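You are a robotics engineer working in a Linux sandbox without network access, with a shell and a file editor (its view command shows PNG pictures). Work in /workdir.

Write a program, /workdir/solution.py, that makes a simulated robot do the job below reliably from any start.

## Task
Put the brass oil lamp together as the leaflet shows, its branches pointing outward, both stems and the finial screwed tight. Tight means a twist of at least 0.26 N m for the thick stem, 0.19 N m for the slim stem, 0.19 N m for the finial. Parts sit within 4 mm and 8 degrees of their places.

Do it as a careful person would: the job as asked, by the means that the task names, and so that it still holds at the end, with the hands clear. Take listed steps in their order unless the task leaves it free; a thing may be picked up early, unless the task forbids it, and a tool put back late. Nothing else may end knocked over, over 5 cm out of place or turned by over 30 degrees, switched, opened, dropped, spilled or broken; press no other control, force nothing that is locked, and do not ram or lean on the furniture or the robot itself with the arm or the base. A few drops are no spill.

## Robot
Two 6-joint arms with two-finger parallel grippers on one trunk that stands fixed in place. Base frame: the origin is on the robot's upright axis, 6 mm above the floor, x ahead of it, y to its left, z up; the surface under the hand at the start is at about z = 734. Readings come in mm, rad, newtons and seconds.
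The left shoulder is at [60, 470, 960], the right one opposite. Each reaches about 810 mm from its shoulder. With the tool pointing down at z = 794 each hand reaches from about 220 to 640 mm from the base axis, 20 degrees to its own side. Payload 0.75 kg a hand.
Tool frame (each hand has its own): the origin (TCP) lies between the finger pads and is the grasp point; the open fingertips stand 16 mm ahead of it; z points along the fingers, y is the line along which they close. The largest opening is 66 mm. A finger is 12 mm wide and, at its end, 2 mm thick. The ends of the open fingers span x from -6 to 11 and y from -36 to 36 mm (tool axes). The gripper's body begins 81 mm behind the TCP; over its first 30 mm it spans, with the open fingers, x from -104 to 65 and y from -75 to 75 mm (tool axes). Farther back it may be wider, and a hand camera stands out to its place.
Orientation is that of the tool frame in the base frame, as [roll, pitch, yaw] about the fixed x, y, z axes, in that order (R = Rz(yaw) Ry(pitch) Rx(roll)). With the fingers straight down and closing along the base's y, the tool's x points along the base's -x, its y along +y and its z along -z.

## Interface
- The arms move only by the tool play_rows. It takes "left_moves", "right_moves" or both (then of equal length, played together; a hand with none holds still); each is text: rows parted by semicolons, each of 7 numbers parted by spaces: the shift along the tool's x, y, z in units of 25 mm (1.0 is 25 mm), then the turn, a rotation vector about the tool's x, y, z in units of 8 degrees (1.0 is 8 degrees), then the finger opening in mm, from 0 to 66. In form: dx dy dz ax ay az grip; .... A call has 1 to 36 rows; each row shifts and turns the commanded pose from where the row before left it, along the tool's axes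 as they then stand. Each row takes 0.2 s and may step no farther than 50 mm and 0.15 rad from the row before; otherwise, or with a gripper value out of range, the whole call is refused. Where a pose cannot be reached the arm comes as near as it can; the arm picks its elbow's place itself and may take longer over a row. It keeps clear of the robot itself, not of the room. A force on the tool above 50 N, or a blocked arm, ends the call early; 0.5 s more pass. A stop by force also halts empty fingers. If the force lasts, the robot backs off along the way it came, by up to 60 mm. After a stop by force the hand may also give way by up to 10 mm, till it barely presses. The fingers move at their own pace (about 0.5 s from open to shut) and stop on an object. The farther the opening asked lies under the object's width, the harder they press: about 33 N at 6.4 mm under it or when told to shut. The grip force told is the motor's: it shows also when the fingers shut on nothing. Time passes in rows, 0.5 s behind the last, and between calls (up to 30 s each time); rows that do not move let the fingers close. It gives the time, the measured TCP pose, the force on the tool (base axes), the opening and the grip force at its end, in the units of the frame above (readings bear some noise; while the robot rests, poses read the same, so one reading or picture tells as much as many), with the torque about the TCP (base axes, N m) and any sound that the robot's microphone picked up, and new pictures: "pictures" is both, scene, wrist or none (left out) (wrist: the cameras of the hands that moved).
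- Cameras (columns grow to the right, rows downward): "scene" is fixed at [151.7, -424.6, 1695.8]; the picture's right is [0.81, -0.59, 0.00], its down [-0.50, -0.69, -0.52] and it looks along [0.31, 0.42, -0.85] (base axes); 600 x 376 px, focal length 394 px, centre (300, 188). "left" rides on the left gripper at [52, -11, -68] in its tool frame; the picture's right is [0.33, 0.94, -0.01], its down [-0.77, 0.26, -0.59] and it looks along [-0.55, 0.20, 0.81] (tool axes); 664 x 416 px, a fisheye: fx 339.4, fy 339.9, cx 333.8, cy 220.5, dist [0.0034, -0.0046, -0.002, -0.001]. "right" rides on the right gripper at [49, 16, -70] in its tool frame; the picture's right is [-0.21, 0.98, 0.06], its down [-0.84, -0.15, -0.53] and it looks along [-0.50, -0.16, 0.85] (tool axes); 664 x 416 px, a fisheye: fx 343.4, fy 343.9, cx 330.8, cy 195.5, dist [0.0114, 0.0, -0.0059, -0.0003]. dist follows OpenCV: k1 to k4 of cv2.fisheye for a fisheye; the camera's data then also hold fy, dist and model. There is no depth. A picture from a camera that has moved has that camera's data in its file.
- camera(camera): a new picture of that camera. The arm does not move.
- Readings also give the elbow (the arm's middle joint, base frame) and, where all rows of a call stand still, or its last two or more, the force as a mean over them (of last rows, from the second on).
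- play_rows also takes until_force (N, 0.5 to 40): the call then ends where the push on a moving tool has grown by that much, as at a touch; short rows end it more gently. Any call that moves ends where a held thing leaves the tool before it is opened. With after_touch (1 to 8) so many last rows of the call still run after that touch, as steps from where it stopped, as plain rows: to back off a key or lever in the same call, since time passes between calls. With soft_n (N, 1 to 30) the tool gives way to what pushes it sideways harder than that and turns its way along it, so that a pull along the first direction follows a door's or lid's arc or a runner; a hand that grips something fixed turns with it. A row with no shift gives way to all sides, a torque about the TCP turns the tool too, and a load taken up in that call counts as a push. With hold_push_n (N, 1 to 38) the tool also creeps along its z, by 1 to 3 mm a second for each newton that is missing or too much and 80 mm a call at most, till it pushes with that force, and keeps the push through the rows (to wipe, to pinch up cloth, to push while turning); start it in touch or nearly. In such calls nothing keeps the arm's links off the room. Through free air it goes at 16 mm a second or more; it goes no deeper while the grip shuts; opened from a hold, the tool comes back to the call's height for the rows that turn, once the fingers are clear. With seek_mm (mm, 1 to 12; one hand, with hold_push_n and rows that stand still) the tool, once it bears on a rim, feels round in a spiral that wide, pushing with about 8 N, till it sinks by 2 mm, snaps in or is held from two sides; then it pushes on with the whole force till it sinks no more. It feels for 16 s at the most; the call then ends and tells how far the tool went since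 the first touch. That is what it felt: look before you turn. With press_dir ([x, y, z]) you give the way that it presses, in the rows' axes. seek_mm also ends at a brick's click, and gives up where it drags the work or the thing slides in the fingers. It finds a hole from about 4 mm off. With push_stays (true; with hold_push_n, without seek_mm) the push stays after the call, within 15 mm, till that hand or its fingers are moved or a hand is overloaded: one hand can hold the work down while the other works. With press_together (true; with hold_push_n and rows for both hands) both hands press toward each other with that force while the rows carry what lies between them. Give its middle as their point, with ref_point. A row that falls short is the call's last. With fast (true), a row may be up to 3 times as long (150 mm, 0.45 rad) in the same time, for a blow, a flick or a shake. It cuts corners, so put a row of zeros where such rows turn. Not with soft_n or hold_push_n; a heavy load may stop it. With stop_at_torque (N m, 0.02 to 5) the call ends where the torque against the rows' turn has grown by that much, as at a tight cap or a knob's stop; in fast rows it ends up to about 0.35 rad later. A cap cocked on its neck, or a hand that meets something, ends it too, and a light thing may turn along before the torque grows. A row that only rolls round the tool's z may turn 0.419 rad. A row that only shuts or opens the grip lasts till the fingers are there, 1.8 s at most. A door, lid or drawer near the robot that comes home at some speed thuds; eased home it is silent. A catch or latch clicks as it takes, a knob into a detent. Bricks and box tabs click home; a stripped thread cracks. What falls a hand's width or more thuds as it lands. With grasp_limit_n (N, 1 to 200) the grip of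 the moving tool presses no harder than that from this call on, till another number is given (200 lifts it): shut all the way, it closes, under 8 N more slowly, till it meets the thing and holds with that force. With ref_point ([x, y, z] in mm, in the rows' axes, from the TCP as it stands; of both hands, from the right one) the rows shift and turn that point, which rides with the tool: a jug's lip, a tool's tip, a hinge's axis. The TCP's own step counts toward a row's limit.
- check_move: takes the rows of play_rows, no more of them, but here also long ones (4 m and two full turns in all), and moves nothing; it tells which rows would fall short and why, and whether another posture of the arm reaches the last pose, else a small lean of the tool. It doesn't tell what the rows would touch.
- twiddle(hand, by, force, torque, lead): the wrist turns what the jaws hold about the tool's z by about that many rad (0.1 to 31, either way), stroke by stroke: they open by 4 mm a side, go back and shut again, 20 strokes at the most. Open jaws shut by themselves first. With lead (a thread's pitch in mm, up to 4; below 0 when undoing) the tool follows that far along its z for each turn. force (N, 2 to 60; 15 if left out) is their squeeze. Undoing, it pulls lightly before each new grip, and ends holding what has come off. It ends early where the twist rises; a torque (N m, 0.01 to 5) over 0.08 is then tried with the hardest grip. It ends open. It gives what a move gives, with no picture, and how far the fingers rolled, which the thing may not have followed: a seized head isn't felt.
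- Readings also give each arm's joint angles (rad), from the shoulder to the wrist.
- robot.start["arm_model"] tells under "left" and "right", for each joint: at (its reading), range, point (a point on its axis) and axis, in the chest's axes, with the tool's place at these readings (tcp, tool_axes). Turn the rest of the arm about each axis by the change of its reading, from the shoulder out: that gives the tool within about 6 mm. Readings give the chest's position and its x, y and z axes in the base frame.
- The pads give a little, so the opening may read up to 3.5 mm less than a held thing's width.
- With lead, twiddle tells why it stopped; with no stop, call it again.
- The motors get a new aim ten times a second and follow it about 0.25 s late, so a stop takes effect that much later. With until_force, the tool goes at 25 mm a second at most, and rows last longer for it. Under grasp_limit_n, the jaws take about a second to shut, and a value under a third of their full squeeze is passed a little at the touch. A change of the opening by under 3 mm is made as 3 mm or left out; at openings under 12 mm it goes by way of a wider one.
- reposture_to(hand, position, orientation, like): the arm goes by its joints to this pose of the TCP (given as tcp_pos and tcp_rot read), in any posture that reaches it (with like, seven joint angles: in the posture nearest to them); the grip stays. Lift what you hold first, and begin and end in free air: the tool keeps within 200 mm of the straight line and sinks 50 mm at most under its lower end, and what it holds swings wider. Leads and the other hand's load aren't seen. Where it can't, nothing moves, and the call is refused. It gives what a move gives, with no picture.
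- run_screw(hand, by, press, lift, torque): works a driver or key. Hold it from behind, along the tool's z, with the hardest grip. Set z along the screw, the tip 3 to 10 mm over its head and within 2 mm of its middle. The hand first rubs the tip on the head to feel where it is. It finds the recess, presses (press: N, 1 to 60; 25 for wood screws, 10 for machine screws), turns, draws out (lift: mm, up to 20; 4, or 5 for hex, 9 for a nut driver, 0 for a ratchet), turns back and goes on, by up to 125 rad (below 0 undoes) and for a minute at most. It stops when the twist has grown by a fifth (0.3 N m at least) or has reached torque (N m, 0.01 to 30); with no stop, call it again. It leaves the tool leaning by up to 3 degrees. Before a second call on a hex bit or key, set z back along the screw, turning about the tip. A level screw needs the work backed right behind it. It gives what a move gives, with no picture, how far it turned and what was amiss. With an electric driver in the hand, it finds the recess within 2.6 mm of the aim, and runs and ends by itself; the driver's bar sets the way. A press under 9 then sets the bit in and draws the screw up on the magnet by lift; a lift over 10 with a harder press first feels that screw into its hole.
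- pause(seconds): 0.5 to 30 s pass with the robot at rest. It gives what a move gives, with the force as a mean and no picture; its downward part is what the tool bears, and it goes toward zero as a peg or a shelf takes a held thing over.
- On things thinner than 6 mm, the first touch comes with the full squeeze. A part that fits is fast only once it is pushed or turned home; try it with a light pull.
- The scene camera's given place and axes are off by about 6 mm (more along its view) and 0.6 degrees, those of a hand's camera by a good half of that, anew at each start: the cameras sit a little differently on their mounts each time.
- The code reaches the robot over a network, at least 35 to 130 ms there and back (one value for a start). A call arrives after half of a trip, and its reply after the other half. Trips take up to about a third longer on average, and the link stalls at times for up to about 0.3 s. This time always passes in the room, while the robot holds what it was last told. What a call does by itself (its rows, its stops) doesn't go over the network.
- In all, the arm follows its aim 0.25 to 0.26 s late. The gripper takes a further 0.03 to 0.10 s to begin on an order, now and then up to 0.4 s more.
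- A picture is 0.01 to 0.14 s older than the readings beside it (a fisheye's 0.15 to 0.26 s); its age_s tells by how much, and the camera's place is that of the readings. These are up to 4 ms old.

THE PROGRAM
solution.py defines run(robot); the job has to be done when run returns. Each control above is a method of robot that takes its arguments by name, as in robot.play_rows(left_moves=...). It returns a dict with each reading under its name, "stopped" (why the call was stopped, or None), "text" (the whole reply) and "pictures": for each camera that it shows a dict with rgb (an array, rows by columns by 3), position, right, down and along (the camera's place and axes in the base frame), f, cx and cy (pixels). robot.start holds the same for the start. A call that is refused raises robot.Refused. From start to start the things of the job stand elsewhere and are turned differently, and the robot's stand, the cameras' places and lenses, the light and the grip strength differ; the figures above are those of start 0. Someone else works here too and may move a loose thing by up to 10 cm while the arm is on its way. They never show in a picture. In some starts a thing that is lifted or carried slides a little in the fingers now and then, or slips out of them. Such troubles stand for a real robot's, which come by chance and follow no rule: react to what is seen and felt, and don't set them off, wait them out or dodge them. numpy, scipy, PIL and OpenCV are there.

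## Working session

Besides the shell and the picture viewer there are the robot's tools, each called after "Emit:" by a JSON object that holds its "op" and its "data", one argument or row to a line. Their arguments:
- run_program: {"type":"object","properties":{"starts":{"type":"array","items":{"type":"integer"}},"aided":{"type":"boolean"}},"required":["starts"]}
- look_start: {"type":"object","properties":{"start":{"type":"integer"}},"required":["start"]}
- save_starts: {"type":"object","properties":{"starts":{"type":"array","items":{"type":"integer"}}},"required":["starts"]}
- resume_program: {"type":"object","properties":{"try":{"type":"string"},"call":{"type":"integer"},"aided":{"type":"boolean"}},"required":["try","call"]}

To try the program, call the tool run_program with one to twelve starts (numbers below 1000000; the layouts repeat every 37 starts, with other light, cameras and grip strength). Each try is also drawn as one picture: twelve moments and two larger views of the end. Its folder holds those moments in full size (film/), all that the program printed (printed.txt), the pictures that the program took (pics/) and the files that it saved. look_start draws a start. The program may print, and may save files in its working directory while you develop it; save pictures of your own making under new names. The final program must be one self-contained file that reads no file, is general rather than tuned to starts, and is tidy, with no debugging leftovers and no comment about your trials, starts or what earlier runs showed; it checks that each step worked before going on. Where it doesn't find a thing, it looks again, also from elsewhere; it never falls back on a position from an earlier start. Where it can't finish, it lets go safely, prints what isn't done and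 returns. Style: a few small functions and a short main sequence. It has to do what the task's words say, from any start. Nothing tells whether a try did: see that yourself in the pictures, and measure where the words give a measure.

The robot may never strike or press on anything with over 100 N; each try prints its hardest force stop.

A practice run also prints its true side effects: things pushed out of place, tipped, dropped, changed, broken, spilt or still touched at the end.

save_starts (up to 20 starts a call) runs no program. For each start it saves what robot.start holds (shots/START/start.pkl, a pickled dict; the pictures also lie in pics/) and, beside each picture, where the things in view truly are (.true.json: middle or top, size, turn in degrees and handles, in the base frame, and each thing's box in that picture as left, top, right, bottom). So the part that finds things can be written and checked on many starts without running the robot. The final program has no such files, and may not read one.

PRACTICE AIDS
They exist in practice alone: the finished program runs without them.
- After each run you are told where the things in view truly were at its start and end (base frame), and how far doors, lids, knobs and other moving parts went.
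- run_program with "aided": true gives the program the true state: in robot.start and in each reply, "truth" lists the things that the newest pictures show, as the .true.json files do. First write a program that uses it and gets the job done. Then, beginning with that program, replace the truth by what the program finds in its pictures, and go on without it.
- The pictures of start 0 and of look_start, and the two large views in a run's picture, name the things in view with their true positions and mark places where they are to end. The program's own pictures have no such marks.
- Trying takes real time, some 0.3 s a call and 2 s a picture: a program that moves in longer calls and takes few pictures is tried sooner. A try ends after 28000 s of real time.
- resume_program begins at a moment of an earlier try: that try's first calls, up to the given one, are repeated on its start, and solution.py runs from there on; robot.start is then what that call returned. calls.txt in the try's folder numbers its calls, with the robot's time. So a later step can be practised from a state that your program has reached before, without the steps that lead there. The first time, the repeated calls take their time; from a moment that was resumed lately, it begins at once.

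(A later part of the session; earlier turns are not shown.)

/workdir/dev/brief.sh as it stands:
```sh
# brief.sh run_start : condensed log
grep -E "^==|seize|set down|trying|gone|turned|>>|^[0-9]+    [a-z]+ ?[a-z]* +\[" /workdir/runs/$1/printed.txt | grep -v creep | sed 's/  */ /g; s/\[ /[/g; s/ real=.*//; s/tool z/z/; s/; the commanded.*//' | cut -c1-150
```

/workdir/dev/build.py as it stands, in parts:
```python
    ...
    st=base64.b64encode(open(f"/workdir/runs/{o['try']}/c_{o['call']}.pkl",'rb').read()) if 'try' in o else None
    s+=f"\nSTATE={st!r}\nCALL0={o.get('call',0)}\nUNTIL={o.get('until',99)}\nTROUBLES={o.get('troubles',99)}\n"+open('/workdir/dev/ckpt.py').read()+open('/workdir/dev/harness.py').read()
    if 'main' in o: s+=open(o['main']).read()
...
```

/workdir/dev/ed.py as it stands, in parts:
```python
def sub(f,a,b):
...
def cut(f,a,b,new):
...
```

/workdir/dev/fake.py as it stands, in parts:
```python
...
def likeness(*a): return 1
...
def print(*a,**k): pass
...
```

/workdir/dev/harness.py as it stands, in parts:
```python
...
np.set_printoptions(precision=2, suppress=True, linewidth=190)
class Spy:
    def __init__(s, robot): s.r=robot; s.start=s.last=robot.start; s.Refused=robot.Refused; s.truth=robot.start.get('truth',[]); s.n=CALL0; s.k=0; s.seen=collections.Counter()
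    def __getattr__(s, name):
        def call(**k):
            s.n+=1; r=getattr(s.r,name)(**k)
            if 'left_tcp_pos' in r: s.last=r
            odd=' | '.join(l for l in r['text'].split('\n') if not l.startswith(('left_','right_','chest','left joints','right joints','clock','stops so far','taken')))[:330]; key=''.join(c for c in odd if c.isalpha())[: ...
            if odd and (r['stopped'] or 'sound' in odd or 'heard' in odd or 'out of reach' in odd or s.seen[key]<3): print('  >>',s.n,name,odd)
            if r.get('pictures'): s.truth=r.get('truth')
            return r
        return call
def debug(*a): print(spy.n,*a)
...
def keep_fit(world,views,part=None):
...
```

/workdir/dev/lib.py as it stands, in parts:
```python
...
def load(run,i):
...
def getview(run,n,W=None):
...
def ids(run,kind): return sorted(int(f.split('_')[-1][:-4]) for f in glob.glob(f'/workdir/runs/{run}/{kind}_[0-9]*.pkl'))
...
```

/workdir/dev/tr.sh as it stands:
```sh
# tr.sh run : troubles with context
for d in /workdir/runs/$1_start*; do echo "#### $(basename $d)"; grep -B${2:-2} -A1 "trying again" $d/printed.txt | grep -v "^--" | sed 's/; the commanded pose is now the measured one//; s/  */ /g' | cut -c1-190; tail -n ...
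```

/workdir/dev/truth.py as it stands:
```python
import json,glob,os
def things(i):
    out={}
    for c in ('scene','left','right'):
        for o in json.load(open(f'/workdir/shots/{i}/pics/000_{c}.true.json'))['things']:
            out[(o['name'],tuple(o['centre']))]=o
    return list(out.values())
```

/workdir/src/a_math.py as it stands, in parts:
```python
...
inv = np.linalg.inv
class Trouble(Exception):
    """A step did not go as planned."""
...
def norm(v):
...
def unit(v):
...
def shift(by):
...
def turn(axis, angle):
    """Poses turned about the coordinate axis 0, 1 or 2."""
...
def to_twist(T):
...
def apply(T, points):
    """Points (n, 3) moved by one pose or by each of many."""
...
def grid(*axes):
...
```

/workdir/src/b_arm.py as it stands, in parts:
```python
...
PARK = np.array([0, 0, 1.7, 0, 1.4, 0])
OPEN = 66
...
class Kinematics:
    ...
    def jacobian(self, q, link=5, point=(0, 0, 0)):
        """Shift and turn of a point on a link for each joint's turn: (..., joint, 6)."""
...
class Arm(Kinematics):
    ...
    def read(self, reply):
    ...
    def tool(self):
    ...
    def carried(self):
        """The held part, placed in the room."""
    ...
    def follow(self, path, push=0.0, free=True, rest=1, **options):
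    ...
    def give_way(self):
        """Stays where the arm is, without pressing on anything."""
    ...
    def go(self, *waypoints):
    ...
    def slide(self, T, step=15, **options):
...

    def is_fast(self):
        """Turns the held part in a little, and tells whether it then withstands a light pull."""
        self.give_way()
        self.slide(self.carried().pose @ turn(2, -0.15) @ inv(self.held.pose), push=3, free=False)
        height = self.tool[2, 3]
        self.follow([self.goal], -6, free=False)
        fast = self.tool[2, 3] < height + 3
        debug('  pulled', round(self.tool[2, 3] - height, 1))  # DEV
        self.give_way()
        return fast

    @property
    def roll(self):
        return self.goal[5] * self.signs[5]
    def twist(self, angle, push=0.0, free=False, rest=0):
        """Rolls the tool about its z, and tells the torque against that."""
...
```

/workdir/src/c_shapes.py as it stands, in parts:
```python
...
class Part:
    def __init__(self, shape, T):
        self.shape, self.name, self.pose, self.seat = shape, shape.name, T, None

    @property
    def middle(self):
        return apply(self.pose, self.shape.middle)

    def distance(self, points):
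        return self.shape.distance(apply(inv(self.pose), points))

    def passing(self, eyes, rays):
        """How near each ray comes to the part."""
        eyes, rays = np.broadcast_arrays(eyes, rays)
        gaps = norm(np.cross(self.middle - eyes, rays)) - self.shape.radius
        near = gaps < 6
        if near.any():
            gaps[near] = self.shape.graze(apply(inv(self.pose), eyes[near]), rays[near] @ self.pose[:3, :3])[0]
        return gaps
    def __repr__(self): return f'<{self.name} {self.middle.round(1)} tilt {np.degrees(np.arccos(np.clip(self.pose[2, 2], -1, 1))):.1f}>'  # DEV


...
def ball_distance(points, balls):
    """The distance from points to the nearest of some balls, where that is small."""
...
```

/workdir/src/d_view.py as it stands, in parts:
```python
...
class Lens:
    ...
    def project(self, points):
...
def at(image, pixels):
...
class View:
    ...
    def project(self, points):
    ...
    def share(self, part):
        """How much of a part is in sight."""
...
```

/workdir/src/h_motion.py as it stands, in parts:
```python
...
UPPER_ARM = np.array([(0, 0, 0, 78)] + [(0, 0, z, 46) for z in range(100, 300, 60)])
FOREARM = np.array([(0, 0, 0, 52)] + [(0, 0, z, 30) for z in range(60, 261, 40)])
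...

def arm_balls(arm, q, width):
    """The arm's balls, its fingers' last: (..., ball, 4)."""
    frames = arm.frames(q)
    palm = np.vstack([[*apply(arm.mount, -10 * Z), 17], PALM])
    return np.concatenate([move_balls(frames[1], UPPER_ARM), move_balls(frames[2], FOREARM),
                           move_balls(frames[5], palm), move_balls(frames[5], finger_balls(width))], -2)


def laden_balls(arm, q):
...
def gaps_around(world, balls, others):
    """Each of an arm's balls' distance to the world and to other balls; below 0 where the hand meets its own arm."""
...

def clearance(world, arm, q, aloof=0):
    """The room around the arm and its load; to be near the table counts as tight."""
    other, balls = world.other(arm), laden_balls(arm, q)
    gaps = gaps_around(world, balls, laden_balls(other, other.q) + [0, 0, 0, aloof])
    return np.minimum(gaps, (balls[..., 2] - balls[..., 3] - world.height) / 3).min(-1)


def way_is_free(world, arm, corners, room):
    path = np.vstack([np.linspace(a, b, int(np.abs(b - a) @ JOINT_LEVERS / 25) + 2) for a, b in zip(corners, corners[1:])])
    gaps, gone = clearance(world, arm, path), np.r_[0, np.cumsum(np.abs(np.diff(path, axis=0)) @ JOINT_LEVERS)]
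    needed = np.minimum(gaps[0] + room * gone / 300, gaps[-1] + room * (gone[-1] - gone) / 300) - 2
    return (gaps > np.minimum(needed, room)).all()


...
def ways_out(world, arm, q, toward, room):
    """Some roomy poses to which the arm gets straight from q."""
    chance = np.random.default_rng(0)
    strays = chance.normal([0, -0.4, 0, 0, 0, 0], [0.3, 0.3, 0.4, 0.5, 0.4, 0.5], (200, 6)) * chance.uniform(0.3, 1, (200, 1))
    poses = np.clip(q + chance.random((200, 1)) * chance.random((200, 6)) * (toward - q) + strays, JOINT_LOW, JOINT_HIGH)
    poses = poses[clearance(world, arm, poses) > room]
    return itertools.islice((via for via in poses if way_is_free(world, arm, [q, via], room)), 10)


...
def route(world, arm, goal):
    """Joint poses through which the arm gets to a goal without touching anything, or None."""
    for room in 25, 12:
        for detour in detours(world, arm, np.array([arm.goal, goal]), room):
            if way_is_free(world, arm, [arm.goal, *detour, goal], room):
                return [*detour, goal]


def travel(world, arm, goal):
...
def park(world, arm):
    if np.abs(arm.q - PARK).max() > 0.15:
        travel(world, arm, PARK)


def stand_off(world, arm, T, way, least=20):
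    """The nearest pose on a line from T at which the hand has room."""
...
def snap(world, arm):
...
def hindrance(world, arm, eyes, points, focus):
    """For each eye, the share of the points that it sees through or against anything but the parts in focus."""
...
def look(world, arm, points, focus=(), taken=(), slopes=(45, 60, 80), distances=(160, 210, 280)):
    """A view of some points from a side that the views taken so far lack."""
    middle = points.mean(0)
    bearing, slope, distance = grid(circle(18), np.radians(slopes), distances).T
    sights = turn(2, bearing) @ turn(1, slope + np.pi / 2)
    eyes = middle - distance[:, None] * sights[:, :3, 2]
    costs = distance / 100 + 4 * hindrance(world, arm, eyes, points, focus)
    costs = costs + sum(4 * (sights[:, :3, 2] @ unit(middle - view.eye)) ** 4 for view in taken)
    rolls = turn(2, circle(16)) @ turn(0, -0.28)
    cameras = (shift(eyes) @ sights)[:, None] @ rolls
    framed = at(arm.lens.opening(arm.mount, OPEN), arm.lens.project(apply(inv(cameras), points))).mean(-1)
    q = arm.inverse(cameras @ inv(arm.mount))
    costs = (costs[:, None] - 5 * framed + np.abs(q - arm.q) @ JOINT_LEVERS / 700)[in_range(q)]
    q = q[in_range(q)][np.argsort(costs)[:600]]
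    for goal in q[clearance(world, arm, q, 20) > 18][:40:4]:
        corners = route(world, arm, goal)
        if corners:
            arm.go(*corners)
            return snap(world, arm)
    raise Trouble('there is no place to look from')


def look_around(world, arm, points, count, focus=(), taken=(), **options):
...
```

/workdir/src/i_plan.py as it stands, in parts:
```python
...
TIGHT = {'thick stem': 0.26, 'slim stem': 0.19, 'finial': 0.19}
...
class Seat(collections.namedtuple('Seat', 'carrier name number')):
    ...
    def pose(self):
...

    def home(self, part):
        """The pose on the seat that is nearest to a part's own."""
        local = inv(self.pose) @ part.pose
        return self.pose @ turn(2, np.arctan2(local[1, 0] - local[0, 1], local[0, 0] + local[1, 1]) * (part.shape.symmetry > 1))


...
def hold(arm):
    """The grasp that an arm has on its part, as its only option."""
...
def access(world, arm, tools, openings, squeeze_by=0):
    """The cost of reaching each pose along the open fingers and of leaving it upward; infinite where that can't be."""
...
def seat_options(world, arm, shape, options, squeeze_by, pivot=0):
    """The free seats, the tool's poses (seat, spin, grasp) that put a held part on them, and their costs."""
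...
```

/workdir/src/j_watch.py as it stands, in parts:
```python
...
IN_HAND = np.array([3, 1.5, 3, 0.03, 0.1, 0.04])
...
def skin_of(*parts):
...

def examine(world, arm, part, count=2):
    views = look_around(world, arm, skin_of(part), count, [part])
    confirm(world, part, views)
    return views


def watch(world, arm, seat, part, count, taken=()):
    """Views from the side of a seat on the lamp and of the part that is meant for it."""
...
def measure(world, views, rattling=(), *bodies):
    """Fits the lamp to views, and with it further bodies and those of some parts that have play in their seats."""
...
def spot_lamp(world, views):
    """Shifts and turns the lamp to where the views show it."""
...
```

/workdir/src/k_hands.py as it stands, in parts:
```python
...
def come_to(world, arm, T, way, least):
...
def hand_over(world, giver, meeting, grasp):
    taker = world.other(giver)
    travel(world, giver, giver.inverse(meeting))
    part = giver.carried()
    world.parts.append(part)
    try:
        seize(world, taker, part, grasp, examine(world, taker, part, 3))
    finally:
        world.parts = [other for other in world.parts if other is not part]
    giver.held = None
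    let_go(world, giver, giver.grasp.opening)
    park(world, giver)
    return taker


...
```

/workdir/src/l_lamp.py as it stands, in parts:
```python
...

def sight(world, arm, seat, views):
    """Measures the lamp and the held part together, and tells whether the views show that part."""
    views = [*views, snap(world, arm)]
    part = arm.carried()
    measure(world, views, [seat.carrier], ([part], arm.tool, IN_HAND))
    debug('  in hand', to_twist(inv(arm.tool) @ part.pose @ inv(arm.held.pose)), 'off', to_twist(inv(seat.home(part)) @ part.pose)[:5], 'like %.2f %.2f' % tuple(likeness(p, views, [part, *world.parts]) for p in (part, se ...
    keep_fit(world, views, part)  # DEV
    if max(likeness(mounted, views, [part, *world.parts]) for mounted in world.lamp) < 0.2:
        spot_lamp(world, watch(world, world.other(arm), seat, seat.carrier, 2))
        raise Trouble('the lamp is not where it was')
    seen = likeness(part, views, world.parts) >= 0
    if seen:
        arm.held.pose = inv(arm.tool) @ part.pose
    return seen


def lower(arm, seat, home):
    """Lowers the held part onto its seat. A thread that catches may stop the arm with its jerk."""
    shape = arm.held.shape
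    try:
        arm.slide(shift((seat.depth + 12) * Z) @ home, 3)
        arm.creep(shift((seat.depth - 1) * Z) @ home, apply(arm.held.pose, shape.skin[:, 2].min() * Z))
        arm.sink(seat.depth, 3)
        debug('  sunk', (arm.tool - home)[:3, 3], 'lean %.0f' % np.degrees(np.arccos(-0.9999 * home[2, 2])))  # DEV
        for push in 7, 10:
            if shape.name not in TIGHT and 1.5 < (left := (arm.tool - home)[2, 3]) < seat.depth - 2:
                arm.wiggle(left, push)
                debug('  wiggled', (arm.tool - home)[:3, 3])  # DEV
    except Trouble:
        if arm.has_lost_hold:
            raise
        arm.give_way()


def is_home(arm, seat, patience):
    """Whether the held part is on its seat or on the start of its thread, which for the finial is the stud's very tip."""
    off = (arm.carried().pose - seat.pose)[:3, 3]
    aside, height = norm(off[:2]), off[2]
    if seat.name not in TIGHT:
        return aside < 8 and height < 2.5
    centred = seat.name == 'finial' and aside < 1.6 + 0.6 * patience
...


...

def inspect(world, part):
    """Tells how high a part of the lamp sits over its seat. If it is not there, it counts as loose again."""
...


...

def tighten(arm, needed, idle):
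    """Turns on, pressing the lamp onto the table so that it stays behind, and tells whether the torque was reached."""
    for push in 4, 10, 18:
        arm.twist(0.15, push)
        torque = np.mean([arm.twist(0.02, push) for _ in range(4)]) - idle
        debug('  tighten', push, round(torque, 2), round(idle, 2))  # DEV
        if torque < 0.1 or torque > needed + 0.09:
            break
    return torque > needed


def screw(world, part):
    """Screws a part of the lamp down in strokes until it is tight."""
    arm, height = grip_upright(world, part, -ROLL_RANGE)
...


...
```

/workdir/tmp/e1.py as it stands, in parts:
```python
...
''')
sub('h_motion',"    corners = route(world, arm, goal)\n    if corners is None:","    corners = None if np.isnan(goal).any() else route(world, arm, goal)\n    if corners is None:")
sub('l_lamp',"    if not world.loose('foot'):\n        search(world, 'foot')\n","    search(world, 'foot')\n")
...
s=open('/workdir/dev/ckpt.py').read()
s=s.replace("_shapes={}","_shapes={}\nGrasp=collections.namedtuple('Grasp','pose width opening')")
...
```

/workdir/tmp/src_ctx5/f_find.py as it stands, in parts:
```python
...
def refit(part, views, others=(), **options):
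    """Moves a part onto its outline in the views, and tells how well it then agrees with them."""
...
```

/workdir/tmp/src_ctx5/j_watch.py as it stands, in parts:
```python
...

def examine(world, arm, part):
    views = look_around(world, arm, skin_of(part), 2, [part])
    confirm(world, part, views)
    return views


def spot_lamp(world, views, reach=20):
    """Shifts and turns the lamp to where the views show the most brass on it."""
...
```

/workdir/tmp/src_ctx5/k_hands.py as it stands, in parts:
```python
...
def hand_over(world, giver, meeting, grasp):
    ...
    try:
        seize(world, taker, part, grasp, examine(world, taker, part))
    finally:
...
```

View /workdir/tmp/sv.png

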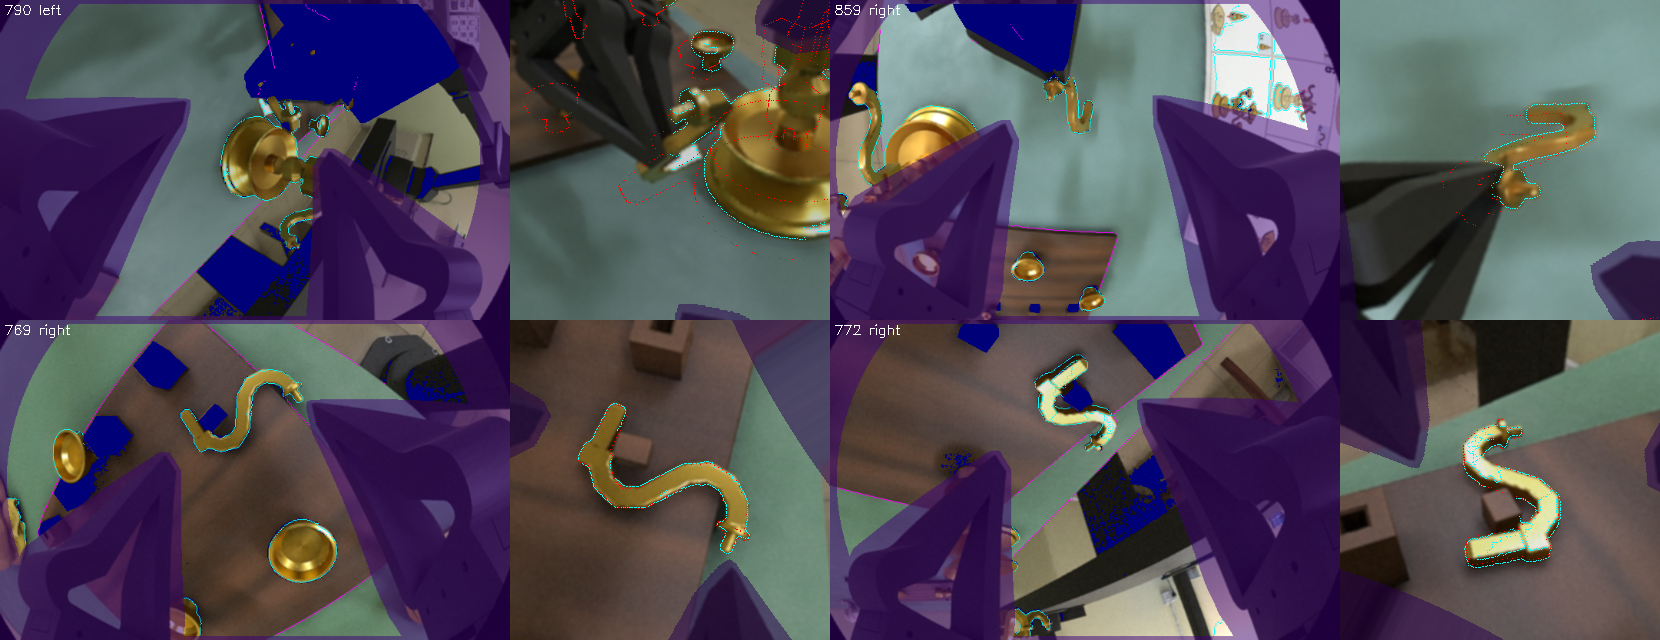

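```bash
cd /workdir/dev && cat > verr.py <<'E'
"""per-view image shift that best aligns the known parts, against posture"""
from lib import *
out=[]
for run in sys.argv[2:]:
    for n in ids(run,'v'):
        v=getview(run,n); W=v.world; P=[p for p in W.lamp if v.share(p)>.6]
        if len(P)<2: continue
        pts=np.vstack([apply(p.pose,p.shape.skin[:200]) for p in P]); rays=unit(pts-v.eye); g=np.min([p.passing(v.eye,rays) for p in W.parts],0)
        u=v.project(pts[g>-.3]); u=u[at(v.open,u)>0]
        if len(u)<30: continue
        m=np.ones_like(v.open); r=v.lens.project(v.brass_rim[0]).round().astype(int); m[r[:,1].clip(0,415),r[:,0].clip(0,663)]=0
        D=np.minimum(cv2.distanceTransform(m,cv2.DIST_L2,3),3); S=grid(np.arange(-24,25),np.arange(-24,25))
        c=at(D,u+S[:,None]).mean(1); b=S[c.argmin()]
        if c.min()<1.8: out.append((run,n,v.arm.name[0],*v.q,*b,c.min(),bool(v.arm.held),*v.tool[2,:3]))
pickle.dump(out,open(sys.argv[1],'wb'))
E
export OMP_NUM_THREADS=1; (timeout 560 python3 verr.py ../tmp/ve1.pkl 032_start13 032_start15 032_start12 031_start7 > ../tmp/o1 2>&1 &); timeout 560 python3 verr.py ../tmp/ve2.pkl 032_start16 032_start17 032_start18 031_start8; sleep 15; cat ../tmp/o1; cat > t_.py <<'E'
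import pickle,numpy as np
np.set_printoptions(precision=2,suppress=True,linewidth=170)
R=pickle.load(open('../tmp/ve1.pkl','rb'))+pickle.load(open('../tmp/ve2.pkl','rb')); A=np.array([r[3:] for r in R],float); e=np.hypot(A[:,6],A[:,7]); print(len(e),np.percentile(e,[50,80,90,95,99]))
for k,nm in [(3,'q3'),(4,'q4'),(5,'q5'),(10,'xz'),(11,'yz'),(12,'zz')]:
    x=A[:,k]; b=np.linspace(x.min(),x.max()+1e-6,9); print(nm,' '.join('%.1f:%.1f/%.0f(%d)'%(lo,np.median(e[s]),np.percentile(e[s],90),s.sum()) for lo,hi in zip(b,b[1:]) if (s:=(x>=lo)&(x<hi)).any()))
for r,x in zip(R,e):
    if x>6 and r[0]=='032_start13': print(r[:3],np.array(r[3:],float))
E
python3 t_.py
```

```text
503 [ 1.41  3.16  4.89  6.68 10.77]
q3 -2.2:2.2/4(14) -1.7:2.0/5(60) -1.1:1.4/4(84) -0.5:1.7/3(16) 0.0:1.4/4(58) 0.6:1.4/6(127) 1.2:1.4/7(100) 1.7:2.0/4(44)
q4 0.2:3.0/7(7) 0.4:1.2/3(18) 0.7:1.4/4(50) 0.9:1.4/5(65) 1.1:1.4/4(146) 1.4:1.4/5(138) 1.6:1.4/6(68) 1.8:1.4/3(11)
q5 -2.9:2.0/8(79) -2.2:1.4/6(56) -1.5:1.4/4(84) -0.7:1.4/4(35) 0.0:2.0/4(38) 0.7:2.0/5(58) 1.5:1.4/5(52) 2.2:1.4/4(101)
xz -1.0:2.1/8(58) -0.8:2.0/6(115) -0.5:1.4/3(88) -0.3:1.0/3(65) -0.0:1.4/4(67) 0.2:1.4/4(58) 0.5:1.4/4(22) 0.7:2.0/5(30)
yz -1.0:1.4/3(82) -0.7:1.4/6(49) -0.5:2.0/4(37) -0.3:2.0/5(66) -0.0:1.4/5(50) 0.2:1.4/6(46) 0.5:2.0/5(83) 0.7:1.4/4(90)
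zz -1.0:1.4/4(52) -0.8:1.0/3(85) -0.7:2.0/6(114) -0.5:2.2/7(95) -0.4:1.4/5(62) -0.2:2.0/4(62) -0.1:1.4/5(27) 0.1:2.2/6(6)
('032_start13', 233, 'r') [ 0.38  0.97  1.05  0.79  1.65 -2.82 -2.   10.    1.27  0.   -0.66 -0.5  -0.56]
('032_start13', 236, 'r') [ 0.31  0.66  1.87  1.29  1.23 -1.77  7.    8.    1.23  0.   -0.69  0.6  -0.41]
('032_start13', 467, 'r') [ 0.48  0.16  2.24  1.55  0.69 -2.85 -5.    8.    0.94  0.   -0.66 -0.51 -0.56]
('032_start13', 471, 'r') [ 1.25  0.24  2.14 -1.62  0.84  2.45  4.    5.    1.43  0.   -0.82  0.24 -0.51]
('032_start13', 790, 'l') [ 0.53  1.14  0.39  0.83  1.34  2.87 10.    4.    1.6   0.    0.45  0.65 -0.62]
('032_start13', 1014, 'l') [ 1.32  0.81  1.32 -1.67  1.04 -0.98  5.   -4.    1.48  0.    0.97  0.04 -0.25]
```

```bash
cd /workdir && cat > tmp/e.py <<'E'
import sys; sys.path.insert(0,'/workdir/dev')
from ed import *
sub('j_watch','''def examine(world, arm, part, count=2):
    views = look_around(world, arm, skin_of(part), count, [part])
''','''def examine(world, arm, part):
    """Confirms a part in two close views, or in the best two of three."""
    agreement = lambda pair: refit(copy.copy(part), pair, set(world.parts) - {part})
    views = look_around(world, arm, skin_of(part), 2, [part])
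    if agreement(views) < 0.7:
        views = max(itertools.combinations(look_around(world, arm, skin_of(part), 1, [part], views), 2), key=agreement)
''')
sub('k_hands','examine(world, taker, part, 3))','examine(world, taker, part))')
# told geometry
sub('h_motion','''def arm_balls(arm, q, width):
    """The arm's balls, its fingers' last: (..., ball, 4)."""
    frames = arm.frames(q)''','''def arm_balls(arm, q, width, true=True):
    """The arm's balls, its fingers' last: (..., ball, 4)."""
    frames = arm.frames(q, true)''')
cut('h_motion','def clearance(','def way_is_free','''def told_gap(arm, q, other):
    """The gap between either arm's limbs and the other arm as the robot reckons it, going by its readings."""
    own, others, count = arm_balls(arm, q, OPEN, False), arm_balls(other, other.q, OPEN, False), len(UPPER_ARM) + len(FOREARM)
    pairs = (own[..., :count, :], others), (own[..., count:, :], others[:count])
    return np.minimum(*((ball_distance(balls[..., :3], facing) - balls[..., 3]).min(-1) for balls, facing in pairs))


def clearance(world, arm, q, aloof=0):
    """The room around the arm and its load; to be near the table counts as tight."""
    other, balls = world.other(arm), laden_balls(arm, q)
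    gaps = gaps_around(world, balls, laden_balls(other, other.q) + [0, 0, 0, aloof])
    gaps = np.minimum(gaps, (balls[..., 2] - balls[..., 3] - world.height) / 3).min(-1)
    return np.minimum(gaps, told_gap(arm, q, other) - 20)


''')
sub('h_motion','''    chance = np.random.default_rng(0)
    strays''','''    chance = world.chance
    strays''')
sub('h_motion','    for room in 25, 12:','    for room in sorted({25 + 8 * world.doubt, 25, 12}, reverse=True):')
sub('h_motion','''    if np.abs(arm.q - PARK).max() > 0.15:
        travel(world, arm, PARK)''','''    if np.abs(arm.q - PARK).max() > 0.15:
        if corners := route(world, arm, PARK):
            return arm.go(*corners)
        travel(world, world.other(arm), PARK)
        travel(world, arm, PARK)''')
sub('h_motion','''    costs = distance / 100 + 4 * hindrance(world, arm, eyes, points, focus)
''','''    costs = distance / 100 + 4 * hindrance(world, arm, eyes, points, focus) + world.doubt * world.chance.random(len(eyes)) / 2
''')
# pull test
cut('b_arm','    def is_fast(','    @property\n    def roll','''    def is_fast(self):
        """Turns the held part in a little, and tells whether it then withstands a light pull."""
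        self.give_way()
        self.slide(self.carried().pose @ turn(2, -0.2) @ inv(self.held.pose), push=3, free=False)
        self.give_way()
        height, self.lean = self.tool[2, 3], np.clip(self.jacobian(self.q)[:, 2] / 50, -1, 1)
        self.follow([self.goal], -5, free=False)
        fast = self.tool[2, 3] < height + 2.5
        debug('  pulled', round(self.tool[2, 3] - height, 1))  # DEV
        self.give_way()
        return fast

''')
# hover outside the stem
sub('i_plan','''    def home(self, part):''','''    @property
    def outward(self):
        """The way from which a part comes in to hover over the seat, if the stem doesn't let it come from above."""
        return self.pose[:3, 0] * (self.name == 'branch')

    def home(self, part):''')
cut('l_lamp','def sight(','def lower(','''def sight(world, arm, seat, views):
    """Measures the lamp and the held part together, and tells whether the views show the one and the other."""
    views = [*views, snap(world, arm)]
    part = arm.carried()
    measure(world, views, [seat.carrier], ([part], arm.tool, IN_HAND))
    debug('  in hand', to_twist(inv(arm.tool) @ part.pose @ inv(arm.held.pose)), 'off', to_twist(inv(seat.home(part)) @ part.pose)[:5], 'like %.2f %.2f' % tuple(likeness(p, views, [part, *world.parts]) for p in (part, seat.carrier)), 'lamp', world.lamp[0].pose[:3, 3])  # DEV
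    keep_fit(world, views, part)  # DEV
    seen = likeness(part, views, world.parts) >= 0
    if seen:
        arm.held.pose = inv(arm.tool) @ part.pose
    return max(likeness(mounted, views, [part, *world.parts]) for mounted in world.lamp) > 0.2, seen


def aim(world, arm, seat, home):
    """Holds a part over its seat while the other hand's camera watches from the side, and tells the tool's pose that seats it."""
    helper = world.other(arm)
    arm.slide(shift((seat.depth + 18) * Z + 8 * seat.outward) @ home, 8)
    lamp_seen, part_seen = sight(world, arm, seat, watch(world, helper, seat, arm.carried(), 2))
    if not lamp_seen:
        spot_lamp(world, watch(world, helper, seat, seat.carrier, 2))
        raise Trouble('the lamp is not where it was')
    home = seat.home(arm.carried()) @ inv(arm.held.pose)
    if not part_seen or np.isinf(access(world, arm, home[None], arm.width + 4, 3)):
        raise Trouble(f'the {seat.name} has shifted in the hand')
    return home


''')
sub('l_lamp','''            if shape.name not in TIGHT and 1.5 < (left := (arm.tool - home)[2, 3]) < seat.depth - 2:
''','''            *aside, left = (arm.tool - home)[:3, 3]
            if shape.name not in TIGHT and 1.5 < left < seat.depth - 2 and np.hypot(*aside) < seat.leeway:
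''')
sub('i_plan','''    @property
    def outward(self):''','''    @property
    def leeway(self):
        """How far aside a seated part may seem to be."""
        return 5 if self.name == 'branch' else 8

    @property
    def outward(self):''')
cut('l_lamp','def is_home(','def inspect(','''def is_home(arm, seat, home):
    """Whether the held part is on its seat or on the start of its thread, which for the finial is the stud's very tip."""
    seen, felt = (arm.carried().pose - seat.pose)[:3, 3], (arm.tool - home)[:3, 3]
    height = (seen[2] + felt[2]) / 2
    if max(norm(seen[:2]), norm(felt[:2])) > seat.leeway or height < -4:
        return False
    if seat.name not in TIGHT:
        return height < 3
    return height < seat.depth + 4 and (seat.name != 'finial' and height < 0.7 * seat.depth or arm.is_fast())


def insert(world, arm):
    """Brings the held part onto a free seat, and returns that."""
    seats, tools, costs = seat_options(world, arm, arm.held.shape, hold(arm), 2)
    best = np.unravel_index(costs.argmin(), costs.shape)
    seat, home = seats[best[0]], tools[best]
    come_to(world, arm, shift((seat.depth + 20) * Z) @ home, unit(Z + 3 * seat.outward), 20)
    for attempt in range(4):
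        home = shift(world.chance.normal(0, 0.4 * attempt, 3) * [1, 1, 0]) @ aim(world, arm, seat, home)
        lower(arm, seat, home)
        sight(world, arm, seat, [snap(world, world.other(arm))])
        if is_home(arm, seat, home):
            return seat
        arm.slide(shift((seat.depth + 20 - (arm.tool - home)[2, 3]) * Z) @ arm.tool, 8)
        home = home @ arm.held.pose
        home = seat.home(Part(arm.held.shape, home)) @ inv(arm.held.pose)
    raise Trouble(f'the {seat.name} does not go onto its seat')


''')
sub('l_lamp','''        home = home @ arm.held.pose
        home = seat.home(Part(arm.held.shape, home)) @ inv(arm.held.pose)
''','')
cut('l_lamp','def tighten(','def screw(','''def tighten(arm, needed, idle):
    """Turns on, pressing the lamp onto the table so that it stays behind, and tells whether the torque was reached."""
    torques = []
    for push in 4, 10, 18, 10:
        arm.twist(0.15, push)
        torques.append(np.mean([arm.twist(0.02, push) for _ in range(4)]) - idle)
        debug('  tighten', push, round(torques[-1], 2), round(idle, 2))  # DEV
        if not 0.1 < torques[-1] < needed + 0.09:
            break
    return max(torques) > needed


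''')
s=open('/workdir/dev/harness.py').read()
if 'LOGF' not in s:
    s=s.replace("class Spy:","""import builtins
LOGF=open('log.txt','w',buffering=1); TRB=[]
def print(*a):
    builtins.print(*a,file=LOGF)
    if str(a[0]).startswith(('END','Not done','The hands')) or ' > ' in str(a[0]): builtins.print(*a)
    elif 'again' in str(a[0]) and len(TRB)<8: TRB.append(1); builtins.print(spy.n,a[0][:70].replace('; trying again',''))
class Spy:""",1)
    open('/workdir/dev/harness.py','w').write(s)
E
python3 tmp/e.py; sed -i 's/printed.txt/log.txt/g' dev/tr.sh dev/brief.sh; cat dev/build.py; sed -n '/^def lower/,/^def inspect/p' src/l_lamp.py; sed -n '/^class Shape/,/^FINGER/p' src/c_shapes.py
```

```text
"""build.py [final] [try=NNN_startK call=N] [until=n] [troubles=n] [main=file]"""
import sys,glob,base64
o=dict(a.split('=') if '=' in a else (a,1) for a in sys.argv[1:])
s='\n\n'.join(open(f).read() for f in sorted(glob.glob('/workdir/src/*.py')))
if 'final' in o: s=''.join(l for l in s.splitlines(True) if not l.rstrip().endswith('# DEV'))
else:
    st=base64.b64encode(open(f"/workdir/runs/{o['try']}/c_{o['call']}.pkl",'rb').read()) if 'try' in o else None
    s+=f"\nSTATE={st!r}\nCALL0={o.get('call',0)}\nUNTIL={o.get('until',99)}\nTROUBLES={o.get('troubles',99)}\n"+open('/workdir/dev/ckpt.py').read()+open('/workdir/dev/harness.py').read()
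    if 'main' in o: s+=open(o['main']).read()
compile(s,'s','exec'); open('/workdir/solution.py','w').write(s); print(len(s.splitlines()),'lines')
def lower(arm, seat, home):
    """Lowers the held part onto its seat. A thread that catches may stop the arm with its jerk."""
    shape = arm.held.shape
    try:
        arm.slide(shift((seat.depth + 12) * Z) @ home, 3)
        arm.creep(shift((seat.depth - 1) * Z) @ home, apply(arm.held.pose, shape.skin[:, 2].min() * Z))
        arm.sink(seat.depth, 3)
        debug('  sunk', (arm.tool - home)[:3, 3], 'lean %.0f' % np.degrees(np.arccos(-0.9999 * home[2, 2])))  # DEV
        for push in 7, 10:
            *aside, left = (arm.tool - home)[:3, 3]
            if shape.name not in TIGHT and 1.5 < left < seat.depth - 2 and np.hypot(*aside) < seat.leeway:
                arm.wiggle(left, push)
                debug('  wiggled', (arm.tool - home)[:3, 3])  # DEV
    except Trouble:
        if arm.has_lost_hold:
            raise
        arm.give_way()


def is_home(arm, seat, home):
    """Whether the held part is on its seat or on the start of its thread, which for the finial is the stud's very tip."""
    seen, felt = (arm.carried().pose - seat.pose)[:3, 3], (arm.tool - home)[:3, 3]
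    height = (seen[2] + felt[2]) / 2
    if max(norm(seen[:2]), norm(felt[:2])) > seat.leeway or height < -4:
        return False
    if seat.name not in TIGHT:
        return height < 3
    return height < seat.depth + 4 and (seat.name != 'finial' and height < 0.7 * seat.depth or arm.is_fast())


def insert(world, arm):
    """Brings the held part onto a free seat, and returns that."""
    seats, tools, costs = seat_options(world, arm, arm.held.shape, hold(arm), 2)
    best = np.unravel_index(costs.argmin(), costs.shape)
    seat, home = seats[best[0]], tools[best]
    come_to(world, arm, shift((seat.depth + 20) * Z) @ home, unit(Z + 3 * seat.outward), 20)
    for attempt in range(4):
        home = shift(world.chance.normal(0, 0.4 * attempt, 3) * [1, 1, 0]) @ aim(world, arm, seat, home)
        lower(arm, seat, home)
        sight(world, arm, seat, [snap(world, world.other(arm))])
        if is_home(arm, seat, home):
            return seat
        arm.slide(shift((seat.depth + 20 - (arm.tool - home)[2, 3]) * Z) @ arm.tool, 8)
    raise Trouble(f'the {seat.name} does not go onto its seat')


def inspect(world, part):
class Shape:
    """A kind of part at its true size, with sample points in it and on it."""

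    def __init__(self, name, scale):
        self.name, self.scale = name, scale
        self.solid, self.count, self.symmetry, self.tilts = SOLIDS[name]
        points = scale * grid(np.arange(-68, 84, 2.0), np.arange(-68, 69, 2.0), np.arange(-23, 100, 2.0))
        points = np.random.default_rng(0).permutation(points[self.distance(points) < 1])
        depth = self.distance(points)
        self.body, self.skin = points[depth < -1], points[depth > -1.1]
        self.normals = self.gradient(self.skin)
        self.skin = self.skin - self.distance(self.skin)[:, None] * self.normals
        self.middle = (self.skin.min(0) + self.skin.max(0)) / 2
        self.middle[:2] *= self.symmetry == 1
        self.radius = norm(self.skin - self.middle).max()
        self.balls = np.c_[spread_out(self.skin[:600], 36), np.ones(36)]
        self.weight = BRASS_WEIGHT * np.clip(0.5 - depth / 2, 0, 1).sum() * (2 * scale) ** 3

    def distance(self, points):
        return self.scale * self.solid(*np.moveaxis((points / self.scale).astype(np.float32), -1, 0))

    def gradient(self, points):
        around = self.distance(points[..., None, :] + 0.4 * np.vstack([np.eye(3), -np.eye(3)]))
        return unit(around[..., :3] - around[..., 3:])

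    def graze(self, eyes, rays):
        """How near each ray comes to the solid (below 0: how deep), and where."""
        at = dot(self.middle - eyes, rays)
        for steps in np.arange(-self.radius, self.radius + 3, 3), np.arange(-2, 2.1, 0.4):
            gaps = self.distance(eyes[:, None] + (at[:, None] + steps)[..., None] * rays[:, None])
            at = at + steps[gaps.argmin(1)]
        return gaps.min(1), eyes + at[:, None] * rays

    def overhang(self, eyes, rays, outward, reach):
        """How far each ray lies beyond the stretch of the silhouette that faces its way, and where."""
        gaps, where = self.graze(eyes + reach * outward, rays)
        normals = self.gradient(where)
        facing = dot(normals, outward)
        return np.where(facing > 0.7, gaps - reach * facing, 99), where - gaps[:, None] * normals


class Part:
    def __init__(self, shape, T):
        self.shape, self.name, self.pose, self.seat = shape, shape.name, T, None

    @property
    def middle(self):
        return apply(self.pose, self.shape.middle)

    def distance(self, points):
        return self.shape.distance(apply(inv(self.pose), points))

    def passing(self, eyes, rays):
        """How near each ray comes to the part."""
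        eyes, rays = np.broadcast_arrays(eyes, rays)
        gaps = norm(np.cross(self.middle - eyes, rays)) - self.shape.radius
        near = gaps < 6
        if near.any():
            gaps[near] = self.shape.graze(apply(inv(self.pose), eyes[near]), rays[near] @ self.pose[:3, :3])[0]
        return gaps
    def __repr__(self): return f'<{self.name} {self.middle.round(1)} tilt {np.degrees(np.arccos(np.clip(self.pose[2, 2], -1, 1))):.1f}>'  # DEV


# The hand as balls (x, y, z, radius) in the tool frame; a finger's y counts from its pad.
FINGER = np.array([(x, inner + r, z, r) for z, inner, r, xs in (
```

```bash
cd /workdir && ls && wc -l src/*.py && cat dev/fake.sh && cat dev/build.py
```

```text
dev
pics
runs
shots
solution.py
src
start0
tmp
  104 src/a_math.py
  236 src/b_arm.py
  195 src/c_shapes.py
  122 src/d_view.py
   86 src/e_calibrate.py
  156 src/f_find.py
  114 src/g_world.py
  154 src/h_motion.py
  266 src/i_plan.py
  161 src/j_watch.py
  111 src/k_hands.py
  282 src/l_lamp.py
 1987 total
export OMP_NUM_THREADS=1 OPENBLAS_NUM_THREADS=1
cd /workdir; python3 dev/fake.py 0 1 2 3 4 5 6 7 8 > tmp/o1 2>&1 & python3 dev/fake.py 9 10 11 12 13 14 15 16 17 > tmp/o2 2>&1; wait; cat tmp/o1 tmp/o2
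"""build.py [final] [try=NNN_startK call=N] [until=n] [troubles=n] [main=file]"""
import sys,glob,base64
o=dict(a.split('=') if '=' in a else (a,1) for a in sys.argv[1:])
s='\n\n'.join(open(f).read() for f in sorted(glob.glob('/workdir/src/*.py')))
if 'final' in o: s=''.join(l for l in s.splitlines(True) if not l.rstrip().endswith('# DEV'))
else:
    st=base64.b64encode(open(f"/workdir/runs/{o['try']}/c_{o['call']}.pkl",'rb').read()) if 'try' in o else None
    s+=f"\nSTATE={st!r}\nCALL0={o.get('call',0)}\nUNTIL={o.get('until',99)}\nTROUBLES={o.get('troubles',99)}\n"+open('/workdir/dev/ckpt.py').read()+open('/workdir/dev/harness.py').read()
    if 'main' in o: s+=open(o['main']).read()
compile(s,'s','exec'); open('/workdir/solution.py','w').write(s); print(len(s.splitlines()),'lines')
```

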